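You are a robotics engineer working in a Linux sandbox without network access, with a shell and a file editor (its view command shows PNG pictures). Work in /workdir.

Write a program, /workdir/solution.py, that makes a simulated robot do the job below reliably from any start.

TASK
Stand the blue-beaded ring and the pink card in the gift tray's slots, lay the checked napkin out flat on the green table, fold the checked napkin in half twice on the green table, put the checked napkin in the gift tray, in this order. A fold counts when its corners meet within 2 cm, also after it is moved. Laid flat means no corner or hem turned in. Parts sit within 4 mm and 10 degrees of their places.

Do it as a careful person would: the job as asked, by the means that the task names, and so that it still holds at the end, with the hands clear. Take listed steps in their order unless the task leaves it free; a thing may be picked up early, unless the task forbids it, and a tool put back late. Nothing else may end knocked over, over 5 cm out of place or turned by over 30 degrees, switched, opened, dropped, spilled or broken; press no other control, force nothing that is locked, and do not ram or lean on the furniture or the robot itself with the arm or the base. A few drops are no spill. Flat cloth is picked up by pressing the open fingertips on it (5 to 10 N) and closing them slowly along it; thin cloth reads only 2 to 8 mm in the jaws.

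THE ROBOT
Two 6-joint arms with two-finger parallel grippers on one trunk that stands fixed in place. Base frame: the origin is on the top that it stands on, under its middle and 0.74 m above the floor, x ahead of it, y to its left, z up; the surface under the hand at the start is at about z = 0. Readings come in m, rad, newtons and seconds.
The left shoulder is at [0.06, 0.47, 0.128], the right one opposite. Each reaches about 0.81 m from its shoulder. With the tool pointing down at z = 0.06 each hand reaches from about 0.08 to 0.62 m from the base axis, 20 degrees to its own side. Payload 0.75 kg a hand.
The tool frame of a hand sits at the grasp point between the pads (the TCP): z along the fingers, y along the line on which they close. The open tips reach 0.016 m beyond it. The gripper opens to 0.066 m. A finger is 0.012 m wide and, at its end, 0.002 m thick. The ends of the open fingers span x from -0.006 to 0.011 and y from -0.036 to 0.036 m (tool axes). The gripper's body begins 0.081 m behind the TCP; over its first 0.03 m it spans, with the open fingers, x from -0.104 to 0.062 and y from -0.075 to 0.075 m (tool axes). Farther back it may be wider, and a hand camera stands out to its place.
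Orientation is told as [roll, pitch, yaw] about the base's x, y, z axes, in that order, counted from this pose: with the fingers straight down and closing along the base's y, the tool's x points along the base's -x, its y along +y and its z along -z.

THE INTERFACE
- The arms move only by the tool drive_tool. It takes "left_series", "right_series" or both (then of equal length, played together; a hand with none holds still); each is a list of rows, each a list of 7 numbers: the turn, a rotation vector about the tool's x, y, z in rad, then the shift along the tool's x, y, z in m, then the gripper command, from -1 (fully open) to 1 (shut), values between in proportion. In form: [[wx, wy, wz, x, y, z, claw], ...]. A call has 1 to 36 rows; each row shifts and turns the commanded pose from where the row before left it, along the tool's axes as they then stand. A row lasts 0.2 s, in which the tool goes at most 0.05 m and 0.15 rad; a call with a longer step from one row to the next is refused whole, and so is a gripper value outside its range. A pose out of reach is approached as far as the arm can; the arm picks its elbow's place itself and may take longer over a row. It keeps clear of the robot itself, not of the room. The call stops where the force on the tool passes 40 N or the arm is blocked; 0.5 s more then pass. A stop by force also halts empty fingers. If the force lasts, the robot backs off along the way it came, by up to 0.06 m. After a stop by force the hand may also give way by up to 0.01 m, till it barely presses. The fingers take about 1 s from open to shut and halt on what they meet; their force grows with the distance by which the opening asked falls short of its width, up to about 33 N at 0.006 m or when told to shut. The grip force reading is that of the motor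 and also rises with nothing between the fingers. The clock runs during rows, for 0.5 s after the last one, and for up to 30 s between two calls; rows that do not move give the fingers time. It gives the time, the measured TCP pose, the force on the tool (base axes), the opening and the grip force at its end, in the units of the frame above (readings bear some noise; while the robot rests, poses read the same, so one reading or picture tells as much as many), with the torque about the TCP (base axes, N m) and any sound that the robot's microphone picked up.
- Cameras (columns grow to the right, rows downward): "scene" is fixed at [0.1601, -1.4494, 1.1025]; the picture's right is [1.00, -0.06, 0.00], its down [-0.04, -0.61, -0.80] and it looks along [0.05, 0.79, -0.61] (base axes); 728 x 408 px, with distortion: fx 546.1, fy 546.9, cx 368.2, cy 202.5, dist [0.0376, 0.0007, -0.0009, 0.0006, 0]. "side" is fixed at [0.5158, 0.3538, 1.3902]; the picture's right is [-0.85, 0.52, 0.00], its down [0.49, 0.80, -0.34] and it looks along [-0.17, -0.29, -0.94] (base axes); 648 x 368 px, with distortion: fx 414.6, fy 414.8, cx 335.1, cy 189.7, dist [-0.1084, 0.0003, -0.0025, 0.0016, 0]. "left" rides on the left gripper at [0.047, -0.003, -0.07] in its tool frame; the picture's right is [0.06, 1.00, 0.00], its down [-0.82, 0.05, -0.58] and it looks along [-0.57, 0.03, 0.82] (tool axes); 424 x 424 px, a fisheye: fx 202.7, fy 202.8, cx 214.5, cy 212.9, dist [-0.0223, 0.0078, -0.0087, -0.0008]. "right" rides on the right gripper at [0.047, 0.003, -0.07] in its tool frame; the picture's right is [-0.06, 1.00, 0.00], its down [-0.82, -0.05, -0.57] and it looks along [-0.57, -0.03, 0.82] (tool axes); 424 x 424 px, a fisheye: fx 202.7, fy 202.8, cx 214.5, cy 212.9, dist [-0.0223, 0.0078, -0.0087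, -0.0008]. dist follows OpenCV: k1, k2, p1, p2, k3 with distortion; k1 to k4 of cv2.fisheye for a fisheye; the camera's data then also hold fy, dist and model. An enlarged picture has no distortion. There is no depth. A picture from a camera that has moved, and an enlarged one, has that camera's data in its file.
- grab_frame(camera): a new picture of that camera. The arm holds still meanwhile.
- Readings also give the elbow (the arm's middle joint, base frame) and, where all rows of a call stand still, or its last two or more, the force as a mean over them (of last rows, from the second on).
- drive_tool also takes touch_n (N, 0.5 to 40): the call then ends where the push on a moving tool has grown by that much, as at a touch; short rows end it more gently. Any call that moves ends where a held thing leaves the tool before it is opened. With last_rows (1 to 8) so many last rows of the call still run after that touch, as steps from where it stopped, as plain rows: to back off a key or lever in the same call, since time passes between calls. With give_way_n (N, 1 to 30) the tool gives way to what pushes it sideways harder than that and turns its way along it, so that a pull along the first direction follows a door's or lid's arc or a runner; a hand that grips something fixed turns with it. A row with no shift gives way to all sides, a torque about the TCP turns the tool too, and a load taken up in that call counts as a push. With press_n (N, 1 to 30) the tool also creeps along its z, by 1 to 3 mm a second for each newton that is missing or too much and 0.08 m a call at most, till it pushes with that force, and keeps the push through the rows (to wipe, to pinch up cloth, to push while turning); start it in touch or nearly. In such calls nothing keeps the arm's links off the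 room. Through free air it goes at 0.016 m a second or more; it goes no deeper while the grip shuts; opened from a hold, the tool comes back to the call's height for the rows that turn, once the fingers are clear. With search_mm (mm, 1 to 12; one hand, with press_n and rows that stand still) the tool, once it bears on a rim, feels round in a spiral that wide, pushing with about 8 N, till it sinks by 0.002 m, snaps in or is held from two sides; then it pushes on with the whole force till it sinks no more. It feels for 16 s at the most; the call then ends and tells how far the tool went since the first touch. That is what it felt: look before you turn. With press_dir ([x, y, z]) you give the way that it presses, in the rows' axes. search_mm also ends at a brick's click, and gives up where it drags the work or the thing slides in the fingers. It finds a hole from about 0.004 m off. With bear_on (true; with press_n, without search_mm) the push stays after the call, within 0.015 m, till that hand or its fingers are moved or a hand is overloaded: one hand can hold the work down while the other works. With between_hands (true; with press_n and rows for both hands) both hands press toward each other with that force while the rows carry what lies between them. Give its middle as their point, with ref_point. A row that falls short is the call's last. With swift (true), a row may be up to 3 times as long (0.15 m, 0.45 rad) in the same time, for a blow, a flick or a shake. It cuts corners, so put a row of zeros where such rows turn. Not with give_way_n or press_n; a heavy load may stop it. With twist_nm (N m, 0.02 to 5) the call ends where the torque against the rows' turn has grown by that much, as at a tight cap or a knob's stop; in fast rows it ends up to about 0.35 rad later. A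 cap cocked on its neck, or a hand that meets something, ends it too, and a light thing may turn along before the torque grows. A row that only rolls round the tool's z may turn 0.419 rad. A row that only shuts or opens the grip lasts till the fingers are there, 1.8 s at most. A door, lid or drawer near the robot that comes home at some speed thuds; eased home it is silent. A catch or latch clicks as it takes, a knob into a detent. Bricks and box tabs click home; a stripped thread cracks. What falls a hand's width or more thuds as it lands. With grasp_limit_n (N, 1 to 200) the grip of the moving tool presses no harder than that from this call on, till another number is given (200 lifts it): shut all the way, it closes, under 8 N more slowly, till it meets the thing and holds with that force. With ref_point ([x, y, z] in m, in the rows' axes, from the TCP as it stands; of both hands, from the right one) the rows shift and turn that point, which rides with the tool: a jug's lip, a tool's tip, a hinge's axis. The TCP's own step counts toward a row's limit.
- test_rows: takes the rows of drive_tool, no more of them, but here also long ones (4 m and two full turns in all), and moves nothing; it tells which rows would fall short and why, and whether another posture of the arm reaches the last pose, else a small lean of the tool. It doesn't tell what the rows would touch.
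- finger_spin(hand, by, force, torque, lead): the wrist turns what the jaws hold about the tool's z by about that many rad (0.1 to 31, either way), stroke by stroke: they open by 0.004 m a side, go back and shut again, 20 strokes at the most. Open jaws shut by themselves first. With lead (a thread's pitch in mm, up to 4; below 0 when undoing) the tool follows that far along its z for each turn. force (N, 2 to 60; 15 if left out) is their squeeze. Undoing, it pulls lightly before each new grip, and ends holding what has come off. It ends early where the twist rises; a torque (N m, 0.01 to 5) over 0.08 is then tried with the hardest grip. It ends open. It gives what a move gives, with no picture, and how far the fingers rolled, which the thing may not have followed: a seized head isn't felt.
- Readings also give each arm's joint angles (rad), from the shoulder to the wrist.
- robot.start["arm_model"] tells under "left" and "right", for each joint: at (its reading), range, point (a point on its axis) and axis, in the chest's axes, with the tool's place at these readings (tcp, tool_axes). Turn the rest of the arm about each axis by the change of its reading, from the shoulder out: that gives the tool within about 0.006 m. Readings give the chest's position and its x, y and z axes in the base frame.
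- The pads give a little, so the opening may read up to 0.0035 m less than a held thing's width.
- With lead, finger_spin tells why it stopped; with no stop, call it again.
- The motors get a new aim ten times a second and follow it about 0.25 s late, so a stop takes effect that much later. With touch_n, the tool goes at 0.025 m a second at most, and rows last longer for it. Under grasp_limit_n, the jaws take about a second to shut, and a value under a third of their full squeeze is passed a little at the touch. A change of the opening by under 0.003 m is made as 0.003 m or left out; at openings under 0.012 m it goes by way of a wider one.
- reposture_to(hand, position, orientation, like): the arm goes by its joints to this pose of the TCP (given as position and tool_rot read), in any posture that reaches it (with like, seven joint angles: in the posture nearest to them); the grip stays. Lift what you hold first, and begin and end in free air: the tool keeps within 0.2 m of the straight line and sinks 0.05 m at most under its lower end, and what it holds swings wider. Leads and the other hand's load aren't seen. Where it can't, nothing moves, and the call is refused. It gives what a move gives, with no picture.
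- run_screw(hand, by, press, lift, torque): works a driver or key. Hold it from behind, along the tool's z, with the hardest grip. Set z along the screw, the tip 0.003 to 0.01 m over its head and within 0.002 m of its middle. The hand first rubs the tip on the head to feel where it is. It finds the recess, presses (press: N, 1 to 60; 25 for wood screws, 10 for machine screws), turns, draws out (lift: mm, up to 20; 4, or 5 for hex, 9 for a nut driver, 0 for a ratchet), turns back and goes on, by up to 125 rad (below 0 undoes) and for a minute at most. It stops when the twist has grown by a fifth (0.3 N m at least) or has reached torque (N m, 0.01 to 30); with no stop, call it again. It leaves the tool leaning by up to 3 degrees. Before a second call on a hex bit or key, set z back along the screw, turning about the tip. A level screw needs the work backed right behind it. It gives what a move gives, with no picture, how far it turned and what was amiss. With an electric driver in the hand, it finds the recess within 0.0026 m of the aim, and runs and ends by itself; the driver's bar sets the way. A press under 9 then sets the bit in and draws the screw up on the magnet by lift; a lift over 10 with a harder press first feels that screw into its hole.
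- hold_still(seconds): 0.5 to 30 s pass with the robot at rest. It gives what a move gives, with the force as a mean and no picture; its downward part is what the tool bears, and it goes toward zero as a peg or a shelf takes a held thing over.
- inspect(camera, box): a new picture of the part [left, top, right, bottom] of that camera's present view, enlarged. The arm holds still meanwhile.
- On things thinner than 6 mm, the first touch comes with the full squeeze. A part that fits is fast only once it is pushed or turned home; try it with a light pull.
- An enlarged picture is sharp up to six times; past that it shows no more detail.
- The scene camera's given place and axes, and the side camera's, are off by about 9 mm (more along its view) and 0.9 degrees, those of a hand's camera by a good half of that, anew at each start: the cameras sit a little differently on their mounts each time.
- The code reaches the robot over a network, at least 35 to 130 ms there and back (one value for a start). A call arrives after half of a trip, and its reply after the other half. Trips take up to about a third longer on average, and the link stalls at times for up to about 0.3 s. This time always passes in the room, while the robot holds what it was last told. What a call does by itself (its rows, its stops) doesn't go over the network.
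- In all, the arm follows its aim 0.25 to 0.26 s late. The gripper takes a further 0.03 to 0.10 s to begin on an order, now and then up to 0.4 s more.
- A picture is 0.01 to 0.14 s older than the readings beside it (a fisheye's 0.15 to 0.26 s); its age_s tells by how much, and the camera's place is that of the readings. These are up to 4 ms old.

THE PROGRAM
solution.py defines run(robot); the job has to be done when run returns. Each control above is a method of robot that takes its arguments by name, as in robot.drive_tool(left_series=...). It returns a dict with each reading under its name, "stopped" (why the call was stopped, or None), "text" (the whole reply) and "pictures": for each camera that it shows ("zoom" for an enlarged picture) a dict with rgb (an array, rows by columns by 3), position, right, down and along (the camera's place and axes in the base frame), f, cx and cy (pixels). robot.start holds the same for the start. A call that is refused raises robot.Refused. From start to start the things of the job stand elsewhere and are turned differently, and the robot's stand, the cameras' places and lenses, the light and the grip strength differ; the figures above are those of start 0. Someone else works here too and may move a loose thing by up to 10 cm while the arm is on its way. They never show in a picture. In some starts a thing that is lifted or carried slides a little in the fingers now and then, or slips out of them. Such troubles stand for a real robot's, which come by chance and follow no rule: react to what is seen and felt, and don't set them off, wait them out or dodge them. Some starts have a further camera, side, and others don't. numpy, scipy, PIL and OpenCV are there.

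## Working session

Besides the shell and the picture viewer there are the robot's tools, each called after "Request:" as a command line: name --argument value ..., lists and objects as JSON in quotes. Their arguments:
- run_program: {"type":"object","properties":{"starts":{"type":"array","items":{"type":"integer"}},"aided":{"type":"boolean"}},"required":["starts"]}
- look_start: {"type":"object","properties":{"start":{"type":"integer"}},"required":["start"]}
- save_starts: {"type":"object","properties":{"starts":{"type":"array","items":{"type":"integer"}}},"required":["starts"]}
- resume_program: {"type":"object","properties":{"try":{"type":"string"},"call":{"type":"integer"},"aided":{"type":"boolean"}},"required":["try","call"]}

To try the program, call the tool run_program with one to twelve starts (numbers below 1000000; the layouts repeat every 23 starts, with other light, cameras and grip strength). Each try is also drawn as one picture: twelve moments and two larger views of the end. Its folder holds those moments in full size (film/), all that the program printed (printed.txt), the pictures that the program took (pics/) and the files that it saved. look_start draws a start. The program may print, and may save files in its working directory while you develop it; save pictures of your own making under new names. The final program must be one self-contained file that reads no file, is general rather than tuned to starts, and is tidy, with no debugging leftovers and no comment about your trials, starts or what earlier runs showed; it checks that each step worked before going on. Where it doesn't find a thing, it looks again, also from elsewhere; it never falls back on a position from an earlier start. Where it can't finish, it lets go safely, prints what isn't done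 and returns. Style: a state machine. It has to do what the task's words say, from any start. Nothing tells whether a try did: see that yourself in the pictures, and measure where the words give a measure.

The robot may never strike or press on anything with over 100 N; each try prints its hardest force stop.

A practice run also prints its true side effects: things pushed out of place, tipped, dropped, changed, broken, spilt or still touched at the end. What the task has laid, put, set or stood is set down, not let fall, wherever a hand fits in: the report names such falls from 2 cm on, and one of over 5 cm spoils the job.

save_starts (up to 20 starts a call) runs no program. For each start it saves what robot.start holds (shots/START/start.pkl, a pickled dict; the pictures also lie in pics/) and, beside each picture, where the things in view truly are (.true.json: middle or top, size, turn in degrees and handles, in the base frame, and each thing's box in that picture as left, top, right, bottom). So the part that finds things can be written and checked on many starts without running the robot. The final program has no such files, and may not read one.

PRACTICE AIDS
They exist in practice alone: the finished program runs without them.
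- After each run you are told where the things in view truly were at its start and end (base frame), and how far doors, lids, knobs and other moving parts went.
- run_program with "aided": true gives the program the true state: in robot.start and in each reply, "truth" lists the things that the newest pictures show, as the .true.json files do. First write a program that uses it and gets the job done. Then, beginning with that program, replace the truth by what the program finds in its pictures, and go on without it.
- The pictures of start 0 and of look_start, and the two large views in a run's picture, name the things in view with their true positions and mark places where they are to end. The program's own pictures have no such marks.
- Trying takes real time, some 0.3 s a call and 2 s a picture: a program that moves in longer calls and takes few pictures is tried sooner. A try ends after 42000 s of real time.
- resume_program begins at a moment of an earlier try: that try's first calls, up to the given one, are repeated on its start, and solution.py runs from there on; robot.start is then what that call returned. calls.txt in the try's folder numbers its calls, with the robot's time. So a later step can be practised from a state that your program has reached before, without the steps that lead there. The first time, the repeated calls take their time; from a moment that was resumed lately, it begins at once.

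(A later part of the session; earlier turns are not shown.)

```bash
cd /workdir; cat src/e_body.py; cat src/f_map.py
```

```text
from d_calib import *

# ---------------------------------------------------------------------------- motion

ROW_SHIFT, ROW_TURN, ROWS = 0.038, 0.125, 36    # longest row that is planned, and rows in a call
CEILING = 0.075                                 # hands that travel keep above this
ARM_BASE = np.array([0.1, 0.08])                # radius and height of the room that an arm's base takes
NEAR_MISS = re.compile(r"\(row (\d+):[^)]*short by 0\.0(0[0-3]\d*)? m and 0\.0([0-6]\d*)? rad")     # a row that is passed over

Box = namedtuple("Box", "centre yaw size top")
Choice = namedtuple("Choice", "cost pose q")


def box_distance(box, points):
    local = (points - at_height(box.centre, 0)) @ rot(box.yaw * Z)
    return outside(np.abs(local) - [box.size[0] / 2, box.size[1] / 2, box.top])


class Room:
    """What the arms have to keep clear of. Walls may rise from the table's far and left edges."""

    def __init__(self, shoulders):
        self.shoulders = shoulders
        self.table = np.array([0.0, 0.72, 0.57, 0.07, 0.6])
        self.frames, self.homes = {}, {}    # of the loose things: where they are, and where they were first grasped
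        self.boxes = {"mast": Box(-0.02 * X, 0.0, (0.09, 0.045), 1.0),
                      "mast's foot": Box(np.zeros(3), 0.0, (0.1, 0.1), 0.1)}

    def distance(self, points, skip=()):
        """How far points are from the walls and the things on the table."""
        gaps = [self.table[1 + k] - 0.005 - points @ heading(self.table[0] + k * np.pi / 2) for k in (0, 1)]
        gaps += [drum_distance(shoulder, ARM_BASE, points) for shoulder in self.shoulders]
        return np.min(gaps + [box_distance(box, points) for name, box in self.boxes.items() if name not in skip], axis=0)

    def on_table(self, points):
        """How far points are inside the table's edges."""
        return np.min([self.table[1 + k] - points @ heading(self.table[0] + k * np.pi / 2) for k in range(4)], axis=0)

    def clearance(self, balls, floor=0.0, skip=()):
        """Least gap of an arm's balls to the room; its fingers may touch the table, but no raised floor."""
        centres, radii = balls
        above = (centres[:, 2] - radii - floor)[:None if floor else Arm.SOLID]
        return min((self.distance(centres, skip) - radii).min(), above.min())


def gap_between(balls, others):
    return (norm(balls[0][:, None] - others[0]) - balls[1][:, None] - others[1]).min()


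class Body:
    """Moves both arms by poses that the hands truly are to have, and takes pictures."""

    def __init__(self, robot):
        self.robot = robot
        self.left, self.right = self.arms = [Arm(robot.start, name) for name in ("left", "right")]
        self.room = Room([arm.shoulder for arm in self.arms])
        self.greens = {}

    def other(self, arm):
        return self.right if arm is self.left else self.left

    def note(self, reply):
        for arm in self.arms:
            arm.read(reply)
        return reply

    def synchronise(self, arm):
        """Make the arm's commanded pose known, by sending it to where it is."""
        p, R = arm.reading
        turn = Rotation.from_matrix(R @ DOWN).as_euler("xyz")
        arm.take_reading_as_command()
        self.note(self.robot.reposture_to(hand=arm.name, position=(p - R @ TIP).tolist(),
                                          orientation=turn.tolist(), like=np.insert(arm.q, 2, 0.0).tolist()))

    def clearance(self, postures, floor=0.0, skip=()):
        """Least gap of the arms at these joint angles to the room and to the other arm."""
        balls = {arm: arm.balls(postures.get(arm, arm.goal)) for arm in self.arms}
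        gaps = [self.room.clearance(balls[arm], floor, skip) for arm in postures]
        return min(gaps if "arms" in skip else gaps + [gap_between(*balls.values()) - 0.01])

    def ranked(self, arm, poses, costs=None, skip=()):
        """Those poses that the arm has reach and room for, with their cost and joint angles, easiest first."""
        choices = []
        for pose, cost in zip(poses, np.zeros(len(poses)) if costs is None else costs):
            q = arm.solve(pose)
            room = -1 if q is None else self.room.clearance(arm.balls(q), skip=skip)
            if room > 0.003:
                cost += (np.exp(-room / 0.015) + np.exp(-arm.margin(q) / 0.15) + 0.5 * (1 + pose.R[2, 2])
                         + 0.05 * norm(q - arm.goal) + 0.03 * q[5] ** 2)
                choices.append(Choice(cost, pose, q))
        return sorted(choices, key=lambda choice: choice.cost)

    def play(self, tracks, free=True, **options):
        """Run tracks, each a list of joint angles and openings; a short one waits at its end."""
        series, marks, length = {arm: [] for arm in tracks}, [], max(len(track) for track in tracks.values())
        for i in range(length):
            steps = {arm: (arm.command, *arm.order(*track[min(i, len(track) - 1)])) for arm, track in tracks.items()}
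            parts = max(rows_between(old, new, 0.047, 0.145) for old, new, _ in steps.values())
            marks += [i] * parts
            for arm, (old, new, claw) in steps.items():
                poses = [blend(old, new, k / parts) for k in range(parts + 1)]
                series[arm] += [drive_row(a, b, claw) for a, b in zip(poses, poses[1:])]
        for first in range(0, len(marks), ROWS):
            reply = self.note(self.robot.drive_tool(
                **{arm.name + "_series": rows[first:first + ROWS] for arm, rows in series.items()}, **options))
            if reply["stopped"] or "approached as far as" in reply["text"]:
                for arm in tracks:
                    arm.berth += 0.005 * ("the robot's body" in reply["text"])
                    self.synchronise(arm)
                near_miss = not reply["stopped"] and NEAR_MISS.search(reply["text"])
                if near_miss:
                    done = marks[first + int(near_miss[1]) - 1] + 1
                    rest = {arm: track[done:] or track[-1:] for arm, track in tracks.items()}
                    return self.play(rest, free, **options) if done < length else None
                for arm in tracks:
                    arm.push = np.zeros(3)
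                why = reply["stopped"] or "a row fell short"
                raise Lost(why) if "left the tool" in why else Stopped(why)
        for arm in tracks if free else ():
            arm.learn()

    def plan(self, paths, starts, step=ROW_SHIFT, skip=()):
        """Joint angles, row by row, that take the hands in straight lines through equally long lists of poses."""
        corners = {arm: [arm.pose_at(starts[arm])] + list(path) for arm, path in paths.items()}
        least = min(0.0, self.clearance(starts, skip=skip) - 0.002)
        rows = [starts]
        for k in range(min(map(len, paths.values()))):
            count = max(rows_between(*corner[k:k + 2], step, ROW_TURN) for corner in corners.values())
            for t in np.arange(1, count + 1) / count:
                poses = {arm: blend(*corner[k:k + 2], t) for arm, corner in corners.items()}
                rows.append({arm: arm.solve(pose, rows[-1][arm]) for arm, pose in poses.items()})
                if any(q is None for q in rows[-1].values()) or self.clearance(rows[-1], skip=skip) < least:
                    raise NoWay(f"no way through {[pose.p.round(2).tolist() for pose in poses.values()]}")
        return {arm: [row[arm] for row in rows[1:]] for arm in paths}

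    def run(self, plans, widths=None, rest=0, **options):
        self.play({arm: [(q, (widths or {}).get(arm, arm.width)) for q in plan + plan[-1:] * rest]
                   for arm, plan in plans.items()}, **options)

    def follow(self, paths, step=ROW_SHIFT, skip=(), **options):
        self.run(self.plan(paths, {arm: arm.goal for arm in paths}, step, skip), **options)

    def move(self, poses, **options):
        self.follow({arm: [pose] for arm, pose in poses.items()}, **options)

    def swing(self, stops):
        """Joint angles, row by row, that pass through these postures with each joint at an even pace."""
        rows = []
        for a, b in zip(stops, stops[1:]):
            ways = [[arm.pose_at(q) for q in np.linspace(a[arm], b[arm], 7)] for arm in a]
            pace = max(max(norm(v.p - u.p) / ROW_SHIFT, norm(rotvec(v.R @ u.R.T)) / ROW_TURN)
                       for way in ways for u, v in zip(way, way[1:]))
            count = max(1, int(np.ceil(6 * pace)))
            rows += [{arm: a[arm] + (b[arm] - a[arm]) * (i + 1) / count for arm in a} for i in range(count)]
        return rows

    def detours(self, starts, ends):
        """Lists of postures to pass through, the simplest first."""
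        def raised(postures, by, apart):
            found = {arm: arm.solve(arm.upright(pose.p + by * Z + apart * arm.side * Y, yaw_of(pose.R)), q)
                     for arm, q in postures.items() for pose in [arm.pose_at(q)]}
            return {arm: postures[arm] if q is None else q for arm, q in found.items()}

        yield []
        lifts = [(raised(starts, *way), raised(ends, *way)) for way in ((0.06, 0), (0.06, 0.1), (0.15, 0))]
        for first, last in lifts:
            yield from ([first], [last], [first, last])
            for arm in starts if len(starts) > 1 else ():
                yield [first, {**first, arm: last[arm]}, last]
        aside = {arm: np.r_[arm.parked[:5], (starts[arm][5] + ends[arm][5]) / 2] for arm in starts}
        for (first, _), (_, last) in itertools.product(lifts[1:], repeat=2):
            for arm in starts:
                yield [first, {**first, arm: aside[arm]}, {**last, arm: aside[arm]}, last]
            yield [first, aside, last]
        rng = np.random.default_rng(0)
        for _ in range(60):
            via = {arm: (first[arm] + last[arm]) / 2 + rng.normal(0, 0.35, 6) * [1, 1, 1, 0.5, 1, 1] for arm in starts}
            if all(arm.margin(q) > 0 for arm, q in via.items()):
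                yield from ([via], [first, via, last])

    def travel(self, postures, widths=None, rest=1, skip=()):
        """Take the arms to these joint angles by a way that is well clear of everything."""
        starts = {arm: arm.goal for arm in postures}
        at_start, at_end = (self.clearance(stop, CEILING, skip) - 0.003 for stop in (starts, postures))
        for vias in self.detours(starts, postures):
            rows = self.swing([starts, *vias, postures])
            if all(self.clearance(row, CEILING, skip) > min(0.02, at_start + 0.003 * i,
                                                            at_end + 0.003 * (len(rows) - 1 - i))
                   for i, row in enumerate(rows)):
                return self.run({arm: [row[arm] for row in rows] for arm in postures}, widths, rest)
        raise NoWay("no free way for the arms")

    def alone(self, arm, q):
        """Postures for this arm at q, with the other one out of the way."""
        return {arm: q, self.other(arm): self.other(arm).parked}

    def settle(self, poses, tolerance=0.001, tries=3, skip=()):
        """Move in free air, and correct till the fingertips are within a tolerance."""
        for _ in range(tries):
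            poses = {arm: pose for arm, pose in poses.items() if norm(arm.pose.p - pose.p) > tolerance}
            if poses:
                self.move(poses, rest=1, skip=skip)

    def bear_down(self, arms, force):
        """From just above, lower the fingertips till they sink no more, and press with this force."""
        for arm in arms:
            arm.push = -force * Z
        for _ in range(10):
            heights = {arm: arm.pose.p[2] for arm in arms}
            self.play({arm: [(arm.goal, arm.width)] * 2 for arm in arms}, free=False)
            arms = [arm for arm in arms if heights[arm] - arm.pose.p[2] > 0.0008]
            if not arms:
                return
            for arm in arms:
                sunk = shifted(arm.chain(arm.goal)[0], (arm.pose.p[2] - heights[arm]) * Z)
                arm.goal = arm.invert(sunk, arm.goal)[0]
        raise Trouble("the fingertips found nothing to bear on")

    def grip(self, widths, pace=None, **options):
        """Set the openings; with a pace, by about so much in each row."""
        count = 1 if pace is None else max(1, int(max(abs(w - arm.width) for arm, w in widths.items()) / pace))
        self.play({arm: [(arm.goal + 0.0003 * ((count - 1 - i) % 2), arm.width + (w - arm.width) * (i + 1) / count)
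                         for i in range(count)] for arm, w in widths.items()}, free=False, **options)

    def look(self, arm):
        data = self.robot.grab_frame(camera=arm.name)["pictures"][arm.name]
        return Picture(arm, data, self.greens.get(arm))

    def zoom(self, arm, point, radius):
        """An enlarged picture of a ball around a point."""
        view = View(self.robot.start["pictures"][arm.name], arm.camera_at(arm.q))
        half = view.focal[0] * min(np.arctan2(radius, norm(point - view.p)), 0.64)
        box = np.clip(view.project(point) + [[-half], [half]], 0, 2 * view.centre.min())
        data = self.robot.inspect(camera=arm.name, box=[int(v) for v in box.ravel()])["pictures"]["zoom"]
        return Picture(arm, data, self.greens.get(arm))


# Tips' x, y (toward the arm's own side) and z, the tool's yaw (inward) and lean, and the lean's bearing.
SURVEY = {"left": [(0.38, 0.33, 0.24, 0.3, 0.0, 0.3), (0.33, 0.34, 0.18, -0.9, 0.0, 0.0),
                   (0.36, 0.25, 0.16, 0.9, -0.3, 0.9), (0.30, 0.22, 0.20, 2.3, -0.1, 0.9),
                   (0.24, 0.12, 0.17, 2.6, 0.2, 2.0), (0.33, 0.00, 0.20, 1.5, 0.35, 1.2),
                   (0.42, -0.08, 0.15, 1.3, 0.75, 1.0), (0.27, -0.12, 0.16, 1.0, 0.7, 1.2)],
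          "right": [(0.36, 0.16, 0.22, 0.9, 0.3, 0.9), (0.27, 0.14, 0.17, 2.4, 0.0, 0.9),
                    (0.26, 0.36, 0.24, 0.0, -0.2, 0.5), (0.38, 0.30, 0.14, -0.7, 0.0, 0.0),
                    (0.31, 0.32, 0.17, 0.9, -0.35, 0.6), (0.45, 0.36, 0.19, 0.1, -0.1, 0.3),
                    (0.33, 0.42, 0.20, -1.4, 0.2, -0.8), (0.42, 0.42, 0.13, 2.0, 0.3, 1.5)]}


def survey(body, higher):
    """Pictures of the table from a round of postures, raised by so much."""
    pictures = []
    for stop in zip(*(SURVEY[arm.name] for arm in body.arms)):
        postures = {}
        for arm, (x, y, z, yaw, lean, toward) in zip(body.arms, stop):
            postures[arm] = arm.solve(Pose(np.array([x, arm.side * y, z + higher]),
                                           attitude(-arm.side * yaw, lean, -arm.side * toward)))
        body.travel(postures, widths=dict.fromkeys(body.arms, OPEN))
        pictures += [body.look(arm) for arm in body.arms]
    return pictures
from f_things import *

# ---------------------------------------------------------------------------- the napkin, seen from above

SIDE = 0.34                 # of the napkin
BITE = 0.046                # the jaws' opening for a pinch

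Corner = namedtuple("Corner", "index p outward angle true")
Grip = namedtuple("Grip", "p across")       # where to pinch, and the bearing along which the jaws close
# Corners, lengths of the sides, how far the outline strays from the sides, and how far it stays from each corner.
Quad = namedtuple("Quad", "corners sides strays cuts")
Hem = namedtuple("Hem", "merit grips inward length lengthwise")         # lengthwise grips close along the hem


def checks(image, mask):
    """For each cell a number whose angle is four times that of the checks, and whose size is up to one."""
    def blur(values, width, order=0):
        return ndimage.gaussian_filter(values.astype(np.float32), width, order)

    image = (image - blur(image * mask, 5) / np.maximum(blur(mask, 5), 1e-3)) * mask
    saddle = blur(image, 2, (0, 2)) - blur(image, 2, (2, 0)) + 2j * blur(image, 2, (1, 1))
    return mask * saddle ** 2 / np.maximum(blur(np.abs(saddle) ** 2, 4), 1e-4)


def fit_line(points):
    """A point on the line through these points, and its direction from the first toward the last."""
    direction = np.linalg.svd(points - points.mean(0), full_matrices=False)[2][0]
    return points.mean(0), direction * np.sign(direction @ (points[-1] - points[0]))


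def crossing(first, second):
    (a, u), (b, v) = first, second
    return a + u * np.cross(b - a, v)[2] / np.cross(u, v)[2]


class TopView:
    """The napkin as several pictures show it, laid onto a grid at the height of a level."""

    CELL = 0.002

    def __init__(self, pictures, room, level=0.002, centre=(0.37, 0.02), size=(0.8, 1.25)):
        self.origin = at_height(np.asarray(centre[:2]) - np.asarray(size) / 2, level)
        points = self.points(np.moveaxis(np.indices((np.array(size) / self.CELL).astype(int))[::-1], 0, -1))
        total, cloth, weave = (np.zeros(points.shape[:2], kind) for kind in (float, float, complex))
        bed = box_distance(room.boxes["bed"], points) < 0.005
        self.rgb = np.zeros(points.shape)  # dev
        for picture in pictures:
            view = picture.view()
            pixels = view.project(points)
            blue, red = sample(picture.blue, pixels), sample(picture.red, pixels)
            free = in_sight(picture, points) & (sample(picture.light, pixels) > 0.25)
            weight = np.minimum(ndimage.distance_transform_edt(free) / 10, 1) ** 2
            weight *= (view.p[2] / norm(points - view.p)) ** 4 / norm(points - view.p) ** 2
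            share = np.clip((red + 0.5 * blue) / 0.195, 0, 1) * (blue > red)
            share[bed] = ndimage.binary_closing(blue - red > 0.25, np.ones((9, 9)))[bed]
            total += weight
            cloth += weight * share
            weave += weight * checks(blue - red, ndimage.binary_erosion(free & (share > 0.5)))
            self.rgb += weight[..., None] * np.stack([sample(picture.rgb[..., k], pixels) for k in range(3)], -1)  # dev
        seen = total > 0.02
        total = np.maximum(total, 1e-9)
        self.rgb /= total[..., None]  # dev
        self.share, self.weave = cloth / total, weave / total
        self.bare = ndimage.binary_dilation(seen & (self.share < 0.5), iterations=3) * 1.0
        cloth = ndimage.binary_opening(seen & (room.distance(points, ["bed"]) > 0) & (self.share >= 0.5))
        found = blobs(ndimage.binary_fill_holes(cloth), 500)
        if not found:
            raise Unseen("the napkin is not in view")
        self.mask = max(found, key=lambda blob: np.abs(self.weave[blob]).sum())
        self.depth = (ndimage.distance_transform_edt(self.mask) - 0.5) * self.CELL
        self.cloth = self.points(pixels_of(self.mask))
        self.area, self.middle = len(self.cloth) * self.CELL ** 2, self.cloth.mean(0)
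        self.outline = self.trace()

    def points(self, cells):
        return self.origin + self.CELL * np.concatenate([cells[..., ::-1], 0 * cells[..., :1]], -1)

    def cells(self, points):
        return (np.asarray(points) - self.origin)[..., 1::-1] / self.CELL

    def trace(self):
        """Points round the napkin, a cell apart and counter-clockwise."""
        fine = cv2.resize(ndimage.gaussian_filter(self.mask.astype(np.float32), 0.7), None, fx=3, fy=3) > 0.5
        contour = max(cv2.findContours(fine.astype(np.uint8), cv2.RETR_EXTERNAL, cv2.CHAIN_APPROX_NONE)[0], key=len)
        points = ndimage.gaussian_filter1d(self.points((contour[:, 0] - 1) / 3), 2, axis=0, mode="wrap")
        along = np.r_[0, np.cumsum(norm(np.diff(points, axis=0)))]
        return np.array([np.interp(np.arange(0, along[-1], self.CELL), along, c) for c in points.T]).T

    def at(self, index):
        return self.outline[np.asarray(index) % len(self.outline)]

    def grain(self, point, radius=0.018):
        """Bearing of the checks round a point, up to quarter turns, and how plain it is."""
        weave = self.weave[self.mask][norm(self.cloth - point) < radius]
        return -np.angle(weave.sum()) / 4, abs(weave.sum()) / max(np.abs(weave).sum(), 1e-9)

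    def corners(self, span=13):
        """The outline's convex corners; true ones are square, with both sides along the checks."""
        index = np.arange(len(self.outline))
        back, on = (unit(self.at(index + k * span) - self.at(index + k * 2)) for k in (-1, 1))
        turn = np.arctan2(np.cross(-back, on)[:, 2], (-back * on).sum(1))
        corners = []
        for i in np.flatnonzero((turn > 0.5) & (turn == ndimage.maximum_filter1d(turn, span, mode="wrap"))):
            sides = [fit_line(self.at(i + k * np.arange(3, span + 1))) for k in (-1, 1)]
            p, inward = crossing(*sides), unit(sides[0][1] + sides[1][1])
            p = p if norm(p - self.at(i)) < 0.008 else self.at(i)
            angle = np.arccos(np.clip(sides[0][1] @ sides[1][1], -1, 1))
            grain, plain = self.grain(p + 0.025 * inward)
            askew = abs(wrap(bearing(inward) + np.pi / 4 - grain, np.pi / 2))
            square = np.exp(-((angle - 1.52) / 0.35) ** 2 - (askew / 0.3) ** 2) * min(1, 0.4 + plain)
            pointed = 0.6 * np.clip((1.3 - angle) / 0.3, 0, 1)
            if sample(self.bare, self.cells(self.at(i + np.arange(-span, span + 1)))).min() > 0.5:
                corners.append(Corner(i, p, -inward, angle, max(square, pointed)))
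        return corners

    def has_room(self, grip):
        """Whether both open fingertips would stand on the cloth."""
        tips = [grip.p + a * (BITE / 2 + 0.003) * heading(grip.across) + b * 0.006 * heading(grip.across + np.pi / 2)
                for a in (1, -1) for b in (1, -1)]
        return sample(self.depth, self.cells(tips)).min() > 0.003

    def grip_at(self, indices, lengthwise):
        """The first grip across or along the outline, at one of these places, that has room."""
        sense = np.sign(indices[-1] - indices[0])
        for i in indices:
            along = fit_line(self.at(i + sense * np.arange(-4, 13)))[1]
            inward = sense * np.cross(Z, along)
            grip = Grip(self.at(i) + 0.013 * inward, bearing(along)) if lengthwise else Grip(
                self.at(i) + (BITE / 2 + 0.009) * inward, bearing(inward))
            if self.has_room(grip):
                return grip
        return None

    def straight_run(self, corner, sense, corners):
        """The places of the outline from a corner on, for as long as it runs about straight."""
        run = corner.index + sense * np.arange(int(1.06 * SIDE / self.CELL))
        for end in range(20, len(run)):
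            points = self.at(run[:end]) - corner.p
            if np.abs(np.cross(unit(points[-1]), points)[:, 2]).max() > 0.008 + 0.04 * norm(points[-1]):
                break
        last = [(k, other) for other in corners for k in range(max(20, end - 20), min(end + 5, len(run)))
                if (run[k] - other.index) % len(self.outline) == 0]
        return (run[:last[0][0] + 1], last[0][1].true) if last else (run[:end - 8], 0.0)

    def hems(self):
        """Straight stretches of the outline to spread the napkin by, the likeliest whole hems first."""
        corners, hems = self.corners(), []
        for corner, sense in itertools.product(corners, (1, -1)):
            run, true = self.straight_run(corner, sense, corners)
            a, b = self.at(run[[0, -1]])
            length = norm(b - a)
            if length < 0.12:
                continue
            inward = sense * np.cross(Z, unit(b - a))
            grains = [self.grain(p + 0.014 * inward, 0.015)[0] for p in self.at(run[6:-6:8])]
            along = np.mean(np.abs(wrap(np.array(grains) - bearing(b - a), np.pi / 2)) < 0.3)
            merit = length / SIDE * (0.4 + along) + 0.5 * (corner.true + true) - 0.1 * inward[0]
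            for lengthwise, least, reach in ((False, 0.1, 0.016), (True, 0.16, 0.034)):
                grips = [self.grip_at(ends[4:len(run) // 2], lengthwise) for ends in (run, run[::-1])]
                if None not in grips and norm(grips[0].p - grips[1].p) > least:
                    short = sum(max(abs((grip.p - end) @ unit(b - a)) - reach, 0) for grip, end in zip(grips, (a, b)))
                    hems.append(Hem(merit - 6 * short + 3 * lengthwise * (length - 0.24), grips, inward, length, lengthwise))
        return sorted(hems, key=lambda hem: -hem.merit)

    def quad(self):
        """Straight sides fitted to the outline."""
        corners = np.c_[cv2.boxPoints(cv2.minAreaRect(self.outline[:, :2].astype(np.float32))), [self.origin[2]] * 4]
        for _ in range(3):
            along = unit(np.roll(corners, -1, 0) - corners)
            off = np.abs(np.cross(along, self.outline[:, None] - corners)[..., 2])
            apart = norm(self.outline[:, None] - corners)
            inner = apart.min(1) > 0.012 + 1.4 * apart.min(0).clip(0, 0.03)[apart.argmin(1)]
            points = [self.outline[inner & (off.argmin(1) == k)] for k in range(4)]
            if min(map(len, points)) < 10:
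                return Quad(corners, np.zeros(4), 1.0, np.ones(4))
            sides = [fit_line(side) for side in points]
            corners = np.array([crossing(sides[k - 1], sides[k]) for k in range(4)])
        return Quad(corners, norm(np.roll(corners, -1, 0) - corners), off.min(1)[inner].max(),
                    norm(self.outline[:, None] - corners).min(0))

    def across(self, facing):
        """The middles of the side that about faces a way, and of the side opposite."""
        corners = self.quad().corners
        middles = (corners + np.roll(corners, -1, 0)) / 2
        k = np.argmax(unit(middles - corners.mean(0)) @ facing)
        return middles[k], middles[k - 2]
```

```bash
cd /workdir; cat src/h_parts.py
```

```text
from g_cloth import *

# ---------------------------------------------------------------------------- handling the rigid things

FOOT = 0.078                    # length of the ring's and the card's lower edge
SLOT_LIP, SLOT_FLOOR = 0.025, 0.013

# A hand's pose in a thing's frame, with the opening beforehand and the width that is held.
Grasp = namedtuple("Grasp", "awkward pose opening width")
# A thing's place in the room, its shape, its height with all on it, its edges, how it may lie, and its grasps.
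Item = namedtuple("Item", "place shape top edges spread grasps")
# A thing in a hand: its name, its frame in the hand's, balls round it, and the grasp.
Cargo = namedtuple("Cargo", "name held balls grasp")


def grasps_across(height, depths, opening, width, offsets=(0.0,), askews=(0.0,)):
    """Grasps that close across a thing's length at a height, with the fingertips so much deeper; handiest first."""
    grasps = []
    for lean, depth, offset, askew, turn in itertools.product(np.arange(-12, 13) * 0.075, depths, offsets, askews, (0, np.pi)):
        R = attitude(turn + askew, lean)
        if offset * R[0, 2] < 0.015:
            awkward = 4 * lean ** 2 + 0.5 * lean + 4 * abs(askew) + 40 * abs(offset) + 80 * (depths[0] - depth)
            grasps.append(Grasp(awkward, Pose(offset * X + height * Z + depth * R[:, 2], R), opening, width))
    return sorted(grasps, key=lambda grasp: grasp.awkward)


def grasps_of_posts():
    """Grasps of the two large beads of either post, from aslant, that pass under the medallion."""
    grasps = []
    for rank, (outward, lean) in enumerate(np.radians([(45, 50), (40, 46), (40, 56), (55, 53)])):
        for side, face, turn in itertools.product((1, -1), (1, -1), (0, np.pi)):
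            toward = -face * (np.pi / 2 + side * outward)
            R = attitude(toward + turn, lean, toward)
            grasps.append(Grasp(0.3 * rank + 0.1 * turn, Pose([side * 0.035, 0, 0.042] + 0.005 * R[:, 2], R), 0.028, 0.018))
    return sorted(grasps, key=lambda grasp: grasp.awkward)


def fallen_ring_edges(picture, camera):
    return bead_edges(picture, camera) + ring_edges(picture, camera)[:int(camera[2] > RING.top + 0.02)]


STAND_GRASPS = grasps_across(0.017, [0.008], 0.044, 0.031, offsets=(0.0, 0.03, -0.03))
ITEMS = {"ring": Item("ring", RING, RING.top, ring_edges, STANDING,
                      grasps_across(0.0625, [0.026, 0.012], OPEN, 0.058, askews=(0, 0.25, -0.25, 0.45, -0.45))),
         "fallen ring": Item("ring", RING._replace(size=(0.088, 0.08)), 0.06, fallen_ring_edges, LOOSE, grasps_of_posts()),
         "cornered ring": Item("ring", RING, RING.top, ring_edges, STANDING, grasps_of_posts()),
         "card": Item("stand", STAND, CARD_TOP, wood_edges(STAND), STANDING,
                      grasps_across(0.05, [0.018, 0.006], 0.02, 0.001, offsets=(0.0, 0.025, -0.025))),
         "full stand": Item("stand", STAND, CARD_TOP, wood_edges(STAND), STANDING, STAND_GRASPS),
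         "stand": Item("stand", STAND, STAND.top, wood_edges(STAND), STANDING, STAND_GRASPS),
         "block": Item("block", BLOCK, BLOCK.top, wood_edges(BLOCK), STANDING,
                       grasps_across(0.018, [0.008], 0.052, 0.037, offsets=(0.0, 0.03, -0.03)))}


def look_at(body, arm, target, toward, distance=0.17):
    """A list with a picture of the table round a point, the fingers leaning about toward a bearing; or an empty one."""
    poses, costs = [], []
    for lean, way, turn in itertools.product((0.1, 0.4, 0.7), np.arange(0, 6, np.pi / 4), (0, 1.2, -1.2)):
        R = attitude(bearing(target - arm.shoulder) + turn, lean, way)
        poses.append(Pose(at_height(target, 0.04) - R @ [arm.mount.p[0], 0, distance], R))
        costs.append(3 * norm(lean * heading(way) - 0.35 * heading(toward)))
    for choice in body.ranked(arm, poses, costs)[:4]:
        try:
            body.travel(body.alone(arm, choice.q), widths=None if arm.cargo else {arm: OPEN})
            return [body.look(arm)]
        except NoWay:
            continue
    return []


def find_tray(body, tray):
    """The tray's x, y and yaw, from looks at where it was and round there."""
    pictures = []
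    for shift, toward in ((0 * X, 0.0), (0 * X, 2.5), (0.08 * Y, -1.5), (-0.08 * Y, 1.0), (0.08 * X, 0.5)):
        pictures += look_at(body, body.right, at_height(tray, 0) + shift, toward, 0.24)
        for guess in (tray, guess_tray(pictures)) if len(pictures) > 1 else ():
            seen, agreeing = (None, 0) if guess is None else fit_tray(pictures, guess)
            LOG('tray', seen, agreeing)
            if agreeing > 0.4:
                return seen
    raise Unseen("the tray is nowhere to be seen")


def spot(room, name, pictures, centre, side):
    """A thing's frame in a square round a point, as these pictures show it; or None."""
    if name == "fallen ring":
        return spot_fallen_ring(pictures, room)
    search, item = Search(pictures, room, centre, side), ITEMS[name]
    if name == "ring":
        box = search.ring()
    elif name in ("card", "full stand"):
        box = search.stand()
    else:
        box = search.empty(item.shape, [box for key, box in room.boxes.items() if key in {"stand", "block"} - {item.place}])
    return box and frame_of(box)


def has_fallen(frame):
    return frame.R[2, 2] < 0.9


def note_place(room, name, frame):
    item = ITEMS["fallen ring" if name.endswith("ring") and has_fallen(frame) else name.replace("fallen ", "")]
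    middle = frame.p + frame.R[:, 2] * item.shape.top / 2
    room.frames[item.place] = frame
    room.boxes[item.place] = Box(at_height(middle, 0), bearing(frame.R[:, 0]), item.shape.size, item.top + max(frame.p[2], 0))


def nearest_arm(body, point):
    return min(body.arms, key=lambda arm: norm(point - arm.shoulder))


def confirm(body, name, frame):
    """A thing's frame as a look from close by shows it, or None if it isn't about there."""
    arm = nearest_arm(body, frame.p)
    if not look_at(body, arm, frame.p, bearing(frame.p - arm.shoulder), 0.14):
        return frame
    seen = measure(body, arm, name, frame, (0.01, 0.01, 0.008, 0.05, 0.08, 0.1) if name.endswith("ring") else None)
    if seen is None or has_fallen(seen) or box_distance(body.room.boxes["slots"], at_height(seen.p, 0)) < 0:
        return seen
    return level(seen, 0.0)


def find(body, name, near):
    """Find a thing by looking round a point in widening circles."""
    room, pictures = body.room, []
    places = [near + radius * heading(angle) for radius, angles in ((0, (0, 0)), (0.12, (0, 2, 4)), (0.3, range(6)))
              for angle in angles]
    for k, place in enumerate(place for place in places if room.on_table(place) > 0.03):
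        arm = nearest_arm(body, place)
        pictures += look_at(body, arm, place, bearing(place - arm.shoulder) + 1.5 * (-1) ** k)
        for kind in [name] + ["fallen ring"] * (name == "ring") if len(pictures) > 1 else ():
            frame = spot(room, kind, pictures, near, 0.4 if k < 4 else 0.8)
            frame = frame and confirm(body, kind, frame)
            if frame and name != "ring" and ITEMS[name].place in room.frames:
                frame = max(both_ways(frame), key=lambda way: way.R[:, 0] @ room.frames[ITEMS[name].place].R[:, 0])
            if frame:
                return note_place(room, name, frame)
    raise Unseen(f"the {name} is nowhere to be seen")


def level(frame, z):
    return Pose(at_height(frame.p, z), rot(bearing(frame.R[:, 0]) * Z))


def both_ways(frame, lift=0.0):
    return [compose(frame, Pose(lift * Z, rot(turn * Z))) for turn in (0, np.pi)]


def best_fit(picture, frame, edges, spread, slides=False):
    """Like refine; for a thing that may have slid in the fingers, also from where it may have slid to."""
    best = refine(picture, frame, edges, spread)
    for x, z in itertools.product((0, 0.012, -0.012), (-0.006, -0.02)) if slides else ():
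        if best[1] < 0.7:
            best = max(best, refine(picture, shifted(frame, frame.R @ [x, 0, z]), edges, spread), key=lambda fit: fit[1])
    return best


def measure(body, arm, name, frame, spread=None):
    """A thing's frame as a close look shows it, or None if it isn't about there."""
    item = ITEMS[name]
    picture = body.zoom(arm, frame.p + frame.R[:, 2] * (item.top - 0.02 if name == "fallen ring" else item.shape.top - 0.01), 0.065)
    seen, agreeing = best_fit(picture, frame, item.edges, spread or item.spread, slides=arm.cargo is not None)
    LOG('fit', picture, name, seen, agreeing, frame)
    return seen if agreeing > (0.27 if name == "full stand" else 0.42) else None


def cargo_of(name, grasp, frame_in_hand):
    """A thing in the hand. The card is given by its stand's frame, and lies flat between the pads."""
    held = frame_in_hand
    if name == "card":
        up, across = unit(held.R[:, 2] * [1, 0, 1]), np.sign(held.R[1, 1]) * Y
        held = Pose(held.p * [1, 0, 1] + CARD_FOOT * up, np.array([np.cross(across, up), across, up]).T)
    ring = name.endswith("ring")
    length, radius, foot = (0.092, 0.011, 0) if ring else (FOOT + 0.004, 0.008, 0) if name == "card" else (0.108, 0.018, -0.004)
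    top = RING.top if ring else ITEMS[name].top
    balls = np.array([[x, 0, z, radius] for x in np.linspace(radius - length / 2, length / 2 - radius, 5)
                      for z in np.linspace(foot + radius, max(top - radius, foot + radius), 4)] + [[0, 0, 0.062, 0.03]] * ring)
    return Cargo(name, held, np.c_[held.p + balls[:, :3] @ held.R.T, balls[:, 3]], grasp)


def clear_of(name, frame, pose):
    """How far a hand has to draw back from a grasp till its fingertips are above the thing."""
    return (ITEMS[name].top + max(frame.p[2], 0) + 0.002 - pose.p[2]) / -pose.R[2, 2]


def plan_carry(body, arm, start, goals, gap=0.0, skip=()):
    """Joint angles that carry the cargo from a posture to one of these frames, as low as the way allows.

    Frames near the first one are preferred, and the hand has to be able to draw back from there."""
    name, origin = arm.cargo.name, arm.pose_at(start)
    loose = [*skip, "napkin", "bed", "slots", ITEMS[name].place]
    ends = body.ranked(arm, [compose(goal, inverse(arm.cargo.held)) for goal in goals],
                       [100 * norm(goal.p - goals[0].p) for goal in goals], ["napkin", ITEMS[name].place])
    ends = [end for _, end, _ in ends[:20]
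            if body.ranked(arm, [backed(end, clear_of(name, compose(end, arm.cargo.held), end) + 0.015)], skip=loose)]
    skip = [*skip] if name == "card" else [*skip, ITEMS[name].place]
    for rise, aside, end in itertools.product((0.016, 0.04, 0.065, 0.1), (0, 0.06, -0.06, 0.13, -0.13), ends[:5]):
        z = max(origin.p[2] + rise, end.p[2])
        first, last = Pose(at_height(origin.p, z), origin.R), Pose(at_height(end.p, z), end.R)
        middle = shifted(blend(first, last, 0.5), aside * np.cross(Z, unit(last.p - first.p)))
        try:
            up = body.plan({arm: [first]}, {arm: start}, 0.008, loose)[arm]
            if body.clearance({arm: up[-1]}, skip=skip) < gap:
                continue
            over = body.plan({arm: [middle, last]}, {arm: up[-1]}, 0.025, skip)[arm]
            if min(body.clearance({arm: q}, skip=skip) for q in over) > gap:
                return up + over + body.plan({arm: [end]}, {arm: over[-1]}, 0.008, loose)[arm]
        except NoWay:
            continue
    raise NoWay(f"no free way to carry the {name}")


def choose_grasp(body, arm, name, goals):
    """The handiest grasp by which a hand can take a thing, and carry it to one of its goals if it has any; or None."""
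    item, frame, width = ITEMS[name], body.room.frames[ITEMS[name].place], arm.width
    skip, choices = [item.place, "napkin", "bed"], []
    try:
        for grasp in item.grasps:
            pose, arm.width = compose(frame, grasp.pose), grasp.opening
            if sum(choice.cost < grasp.awkward for choice in choices) > 3 or pose.R[2, 2] > -0.55:
                continue
            here = [body.ranked(arm, [backed(pose, by)], skip=skip) for by in (0, clear_of(name, frame, pose) + 0.025)]
            there = all(here) and body.ranked(arm, [compose(goal, grasp.pose) for goal in goals or [frame]],
                                              [100 * norm(goal.p - goals[0].p) for goal in goals] or None, skip)
            if there:
                choices.append(Choice(grasp.awkward + here[0][0].cost + there[0].cost, grasp, here[0][0].q))
        for _, grasp, q in sorted(choices, key=lambda choice: choice.cost)[:5]:
            arm.width, arm.cargo = grasp.width, cargo_of(name, grasp, inverse(grasp.pose))
            try:
                if not goals or plan_carry(body, arm, q, goals, 0.005, ["arms"]):
                    return grasp
            except NoWay:
                continue
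        return None
    finally:
        arm.width, arm.cargo = width, None


def take(body, arm, name, grasp):
    """Close in on a thing, measuring it on the way, and grasp it."""
    item, room = ITEMS[name], body.room
    frame, skip = room.frames[item.place], [item.place, "napkin", "bed"]
    clear = clear_of(name, frame, compose(frame, grasp.pose))
    above = arm.solve(backed(compose(frame, grasp.pose), clear + 0.025))
    body.travel(body.alone(arm, above), widths={arm: grasp.opening})
    for stops, step in (([clear + 0.012, clear], 0.006), ([0.0], 0.008)):
        frame = measure(body, arm, name, frame)
        if frame is None:
            raise Trouble(f"the {name} is not where it was")
        note_place(room, name, frame)
        body.follow({arm: [backed(compose(frame, grasp.pose), by) for by in stops]}, step=step, rest=1, skip=skip)
    LOG('at', arm, compose(inverse(compose(frame, grasp.pose)), arm.pose))
    body.grip({arm: max(grasp.width - 0.016, 0.0)})
    LOG('gripped', arm)
    frame = -0.009 < arm.gap - grasp.width < 0.002 and measure(body, arm, name, frame, LOOSE if item.place == "ring" else None)
    if not frame:
        body.grip({arm: grasp.opening})
        body.move({arm: backed(arm.aim, clear + 0.025)}, step=0.015, skip=skip)
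        raise Trouble(f"the grasp of the {name} missed")
    note_place(room, "stand" if name == "card" else name, frame)
    room.homes.setdefault(item.place, level(frame, 0.0))
    arm.cargo = cargo_of(name, grasp._replace(width=arm.gap), compose(inverse(arm.pose), frame))


def check_cargo(body, arm):
    """Measure anew how the cargo sits in the hand."""
    name, held, _, grasp = arm.cargo
    seen = measure(body, arm, name, compose(arm.pose, held), LOOSE)
    if seen is None:
        raise Trouble(f"the {name} is not in the hand as it was grasped")
    arm.cargo = cargo_of(name, grasp, compose(inverse(arm.pose), seen))


def carry(body, arm, goals):
    plan = plan_carry(body, arm, arm.goal, goals)
    if arm.cargo.name != "card":
        body.room.boxes.pop(ITEMS[arm.cargo.name].place, None)
    body.run({arm: plan}, rest=1)


def let_go(body, arm):
    """Open the jaws, draw back and note where the cargo stands; returns its frame.

    The ring tips over easily, so the open jaws are first centred over its foot."""
    name, held, _, grasp = arm.cargo
    frame, skip = compose(arm.pose, held), [ITEMS[name].place, "napkin", "bed", "slots"]
    arm.cargo = None
    if name != "card":
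        note_place(body.room, name, frame)
    body.grip({arm: grasp.opening}, pace=0.004)
    arm.push = np.zeros(3)
    seen = name == "ring" and measure(body, arm, name, frame, LOOSE)
    if seen:
        frame, across = seen, arm.pose.R[:, 1]
        off = (seen.p + RIM[0, 2] * Z - arm.pose.p) @ across
        LOG('centre', off)
        body.settle({arm: shifted(arm.pose, off * across)}, 0.0012, 2, skip)
    body.move({arm: backed(arm.aim, clear_of(name.replace("fallen ", ""), frame, arm.aim) + 0.025)},
              step=0.008, rest=1, skip=skip)
    return frame


def put_down(body, arm):
    """Stand the cargo on the table right below."""
    name, held = arm.cargo.name, arm.cargo.held
    frame = compose(arm.aim, held)
    body.follow({arm: [compose(level(frame, z), inverse(held)) for z in (0.008, 0.002)]},
                step=0.004, free=False, skip=["napkin"])
    body.bear_down([arm], 3)
    LOG('down', arm, compose(arm.pose, held))
    note_place(body.room, name, level(let_go(body, arm), 0.0))


def bring(body, arm, name, goals):
    """Move a thing to one of its goals; tells whether this hand can."""
    if arm.cargo is None:
        grasp = choose_grasp(body, arm, name, goals)
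        if grasp is None:
            return False
        take(body, arm, name, grasp)
    carry(body, arm, goals)
    check_cargo(body, arm)
    put_down(body, arm)
    return True


def nudge_path(body, arm, frame, push, inward):
    """Poses of the shut fingers, in the stand's frame, that push its end on one side of the middle; or None."""
    along, skip, starts, costs = np.sign(push) * X, ["stand", "napkin"], [], []
    for off, yaw, lean, aside in itertools.product((0.005, 0.0), (np.pi / 2, -np.pi / 2), (0.45, 0.6, 0.75), (0.7, 1.0, 1.6)):
        R = attitude(yaw, lean, bearing(along + aside * inward))
        leading = 0.005 * np.sign(R[:, 0] @ along) * R[:, 0]
        starts.append(compose(frame, Pose(0.012 * Z - (STAND.size[0] / 2 + 0.016) * along + off * inward - leading, R)))
        costs.append(-1000 * off)
    for _, start, q in body.ranked(arm, starts, costs, skip):
        last = shifted(start, push * frame.R[:, 0])
        path = [backed(start, 0.09), start, shifted(last, 0.012 * frame.R @ along), last, backed(last, 0.09)]
        try:
            rows = body.plan({arm: path}, {arm: q}, 0.02, skip + ["arms"])[arm]
        except NoWay:
            continue
        if all(arm.margin(row) > 0.04 and body.room.clearance(arm.balls(row), skip=skip) > 0.003 for row in rows):
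            return [compose(inverse(frame), pose) for pose in path]
    return None


def plan_nudge(body, arm):
    """The lengthwise push, veering from the arm's base, after which the stand is surest to be within a grasp."""
    room, frame, width, options = body.room, body.room.frames["stand"], arm.width, []
    inward = np.sign((arm.shoulder - frame.p) @ frame.R[:, 1]) * Y
    for push in (0.05, -0.05, 0.07, -0.07, 0.09, -0.09, 0.03, -0.03):
        outcomes = [compose(frame, Pose(0.9 * push * X - 0.01 * veer * abs(push) * inward, rot(-veer * push * inward[1] * Z)))
                    for veer in (0.0, 2.0, 4.0)]
        arm.width, graspable = 0.0, 0
        path = nudge_path(body, arm, frame, push, inward)
        for outcome in outcomes if path else ():
            note_place(room, "full stand", outcome)
            corners = rectangle(outcome.p, bearing(outcome.R[:, 0]), STAND.size, 0.0)
            if room.distance(corners, ["stand", "napkin"]).min() > 0.005:
                graspable += choose_grasp(body, arm, "full stand", []) is not None
        options.append((graspable - 5 * abs(push), push, path))
        if graspable == 3:
            break
    arm.width = width
    note_place(room, "full stand", frame)
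    merit, push, path = max(options, key=lambda option: option[0])
    if merit < 0:
        raise Trouble("the card is out of reach")
    return push, path


def nudge_stand(body, arm):
    """Push the stand out from beside an arm's base."""
    room = body.room
    note_place(room, "full stand", confirm(body, "full stand", room.frames["stand"]) or room.frames["stand"])
    push, path = plan_nudge(body, arm)
    body.travel(body.alone(arm, arm.solve(compose(room.frames["stand"], path[0]))), widths={arm: 0.0})
    frame = measure(body, arm, "full stand", room.frames["stand"])
    if frame is None:
        raise Trouble("the stand is not where it was")
    frame = level(frame, 0.0)
    room.homes.setdefault("stand", frame)
    body.follow({arm: [compose(frame, pose) for pose in path]}, step=0.008, free=False, skip=["stand", "napkin"])
    note_place(room, "full stand", shifted(frame, push * frame.R[:, 0]))
    find(body, "full stand", room.frames["stand"].p)


def places_near(frame):
    """Frames just above the table, at this one and then a little off it."""
    return [shifted(frame, 0.012 * Z)] + [
        Pose(frame.p + radius * heading(angle) + 0.012 * Z, rot(turn * Z) @ frame.R)
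        for radius, turn in ((0.012, 0), (0.024, 0), (0.028, 0.25), (0.028, -0.25), (0.034, 0), (0.038, 0.25), (0.038, -0.25))
        for angle in np.arange(8) * np.pi / 4]


def hand_over_places(room, name):
    """Frames just above free table between the hands."""
    places = [np.array([x, y, 0.0]) for x in (0.26, 0.21, 0.31, 0.36) for y in (-0.01, -0.06)]
    place = max(places, key=lambda p: min(room.distance(p, [ITEMS[name].place]), 0.12) - 0.1 * norm(p - places[0]))
    return [Pose(place + 0.012 * Z, rot(yaw * Z)) for yaw in np.arange(0, 6.2, np.pi / 4)]


def places_aside(room, frame):
    """Frames just above free table, near a block's and clear of the work with the napkin."""
    points = grid((0.3, 0.3), (0.6, 0.5), 0.0)[::10, ::10].reshape(-1, 3)
    goals = []
    for turn in (0, np.pi / 4, -np.pi / 4, np.pi / 2):
        yaw = bearing(frame.R[:, 0]) + turn
        corners = points[:, None] + rectangle((0, 0), yaw, BLOCK.size, 0.0)
        corners = np.concatenate([corners, (corners + np.roll(corners, 1, 1)) / 2], 1)
        room_left = np.minimum(box_distance(WORK, corners) + 0.015, room.distance(corners, ["block"])).min(1)
        cost = norm(points - frame.p) + 10 * np.maximum(0.035 - room_left, 0) + 0.03 * abs(turn)
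        goals += [(cost[i], Pose(points[i] + 0.012 * Z, rot(yaw * Z))) for i in np.argsort(cost)[:3]]
    return [goal for _, goal in sorted(goals, key=lambda goal: goal[0])]


# ---------------------------------------------------------------------------- the tray's slots


def insert(body, arm, slot):
    """Sweep one end of the cargo down into the slot and against the slot's end, right it and lower it.

    Tells whether it came to rest on the slot's floor; if not, it is lifted out again."""
    held = max(both_ways(arm.cargo.held), key=lambda way: (arm.pose.R @ way.R[:, 0]) @ slot.R[:, 0])

    def pose(along, z, tilt):
        corner = Pose(np.array([FOOT / 2 + along, 0, z]), rot(tilt * Y))
        return compose(compose(compose(slot, corner), Pose(-FOOT / 2 * X, np.eye(3))), inverse(held))

    def state(tag):  # dev
        LOG('slot', arm, tag, compose(inverse(slot), compose(compose(arm.pose, held), Pose(FOOT / 2 * X, np.eye(3)))))

    skip, tilt, dip = ["slots", "bed", ITEMS[arm.cargo.name].place], 0.12, SLOT_LIP - 0.005
    body.follow({arm: [pose(-0.03, 0.042, tilt), pose(-0.026, 0.034, tilt)]}, step=0.005, rest=1, skip=skip)
    body.settle({arm: pose(-0.023, 0.033, tilt)}, tries=2, skip=skip)
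    state('hover')  # dev
    body.follow({arm: [pose(-0.007, SLOT_LIP - 0.002, tilt), pose(0.0025, dip, tilt)]}, step=0.002, free=False, skip=skip)
    state('slid')  # dev
    body.follow({arm: [pose(0.0025, dip, t) for t in np.linspace(tilt, 0, 7)[1:]] + [pose(0.0025, dip - 0.003, 0.0)]},
                step=0.002, free=False, skip=skip)
    body.move({arm: pose(0.0, SLOT_FLOOR + 0.001, 0.0)}, step=0.002, free=False, skip=skip)
    body.bear_down([arm], 2)
    state('home')  # dev
    if compose(arm.pose, held).p[2] < (SLOT_FLOOR + SLOT_LIP) / 2:
        return True
    arm.push = np.zeros(3)
    body.move({arm: pose(0.0, 0.046, 0.0)}, step=0.005, rest=1, skip=skip)
    return False


def measure_slot(body, arm, name, slot):
    """The slot's frame as the hand that holds its part sees it."""
    beside = at_height(slot.p - compose(arm.pose, arm.cargo.held).p, 0)
    picture = body.zoom(arm, slot.p + 0.03 * Z + beside, 0.05)
    seen, agreeing = refine(picture, slot, slot_edges(name), (0.005, 0.005, 0.001, 1e-4, 1e-4, 0.02), arm.load)
    LOG('fit', picture, 'slot', seen, agreeing, slot)
    if agreeing < 0.25:
        raise Trouble(f"the {name}'s slot is not where it was")
    return Pose(at_height(seen.p, 0), seen.R) if agreeing > 0.45 else slot


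def slot_in(body, arm, name, slot):
    """Stand a part in its slot. Returns the slot's frame as seen, or None if this hand can't take the part."""
    if arm.cargo is None:
        grasp = choose_grasp(body, arm, name, both_ways(slot, 0.046))
        if grasp is None:
            return None
        take(body, arm, name, grasp)
    short = -0.03 * np.sign(arm.cargo.held.R[0, 0]) * X * (name == "ring")
    carry(body, arm, [compose(frame, Pose(short, np.eye(3))) for frame in both_ways(slot, 0.046)])
    if name == "ring":
        check_cargo(body, arm)
    slot = measure_slot(body, arm, name, slot)
    if not insert(body, arm, slot):
        raise Trouble(f"the {name} did not go home in its slot")
    let_go(body, arm)
    if name == "card":
        body.room.boxes["card"] = Box(slot.p, bearing(slot.R[:, 0]), (FOOT, 0.01), SLOT_FLOOR + CARD_SIZE[1])
    return slot


def is_seated(frame, slot):
    middle = compose(inverse(slot), compose(frame, Pose(0.034 * Z, np.eye(3))))
    off = np.abs(middle.p - (SLOT_FLOOR + 0.034) * Z)
    return (off < [0.007, 0.006, 0.0055]).all() and min(abs(middle.R[0, 0]), middle.R[2, 2]) > 0.99


def card_in_slot(body, arm, slot):
    """The card's frame as seen from over the napkin's bed, or None if it isn't about in its slot."""
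    across = np.cross(slot.R[:, 0], Z)
    choices = body.ranked(arm, [Pose(slot.p - 0.07 * across + 0.11 * Z, attitude(bearing(across), lean)) for lean in (0, 0.2, 0.4)])
    body.travel(body.alone(arm, choices[0].q), widths={arm: OPEN})
    picture = body.zoom(arm, slot.p + 0.05 * Z, 0.07)
    seen, agreeing = refine(picture, shifted(slot, SLOT_FLOOR * Z), card_edges, (0.005, 0.002, 0.005, 0.05, 0.08, 0.03))
    LOG('fit', picture, 'card', seen, agreeing, shifted(slot, SLOT_FLOOR * Z))
    return seen if agreeing > 0.45 else None


def retake_card(body, arm, seen):
    """Grasp the card that stands askew in its slot."""
    grasp, skip = ITEMS["card"].grasps[0], ["card", "slots"]
    middle = compose(seen, Pose(0.032 * Z, np.eye(3))).p
    choices = body.ranked(arm, [Pose(middle, attitude(bearing(way.R[:, 0]))) for way in both_ways(seen)], skip=skip)
    if not choices:
        raise NoWay("the card is out of reach")
    body.travel(body.alone(arm, arm.solve(backed(choices[0].pose, 0.06))), widths={arm: grasp.opening})
    body.move({arm: choices[0].pose}, step=0.008, rest=1, skip=skip)
    body.grip({arm: 0.0})
    del body.room.boxes["card"]
    arm.cargo = cargo_of("card", grasp, compose(inverse(arm.pose), shifted(seen, -CARD_FOOT * seen.R[:, 2])))
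```

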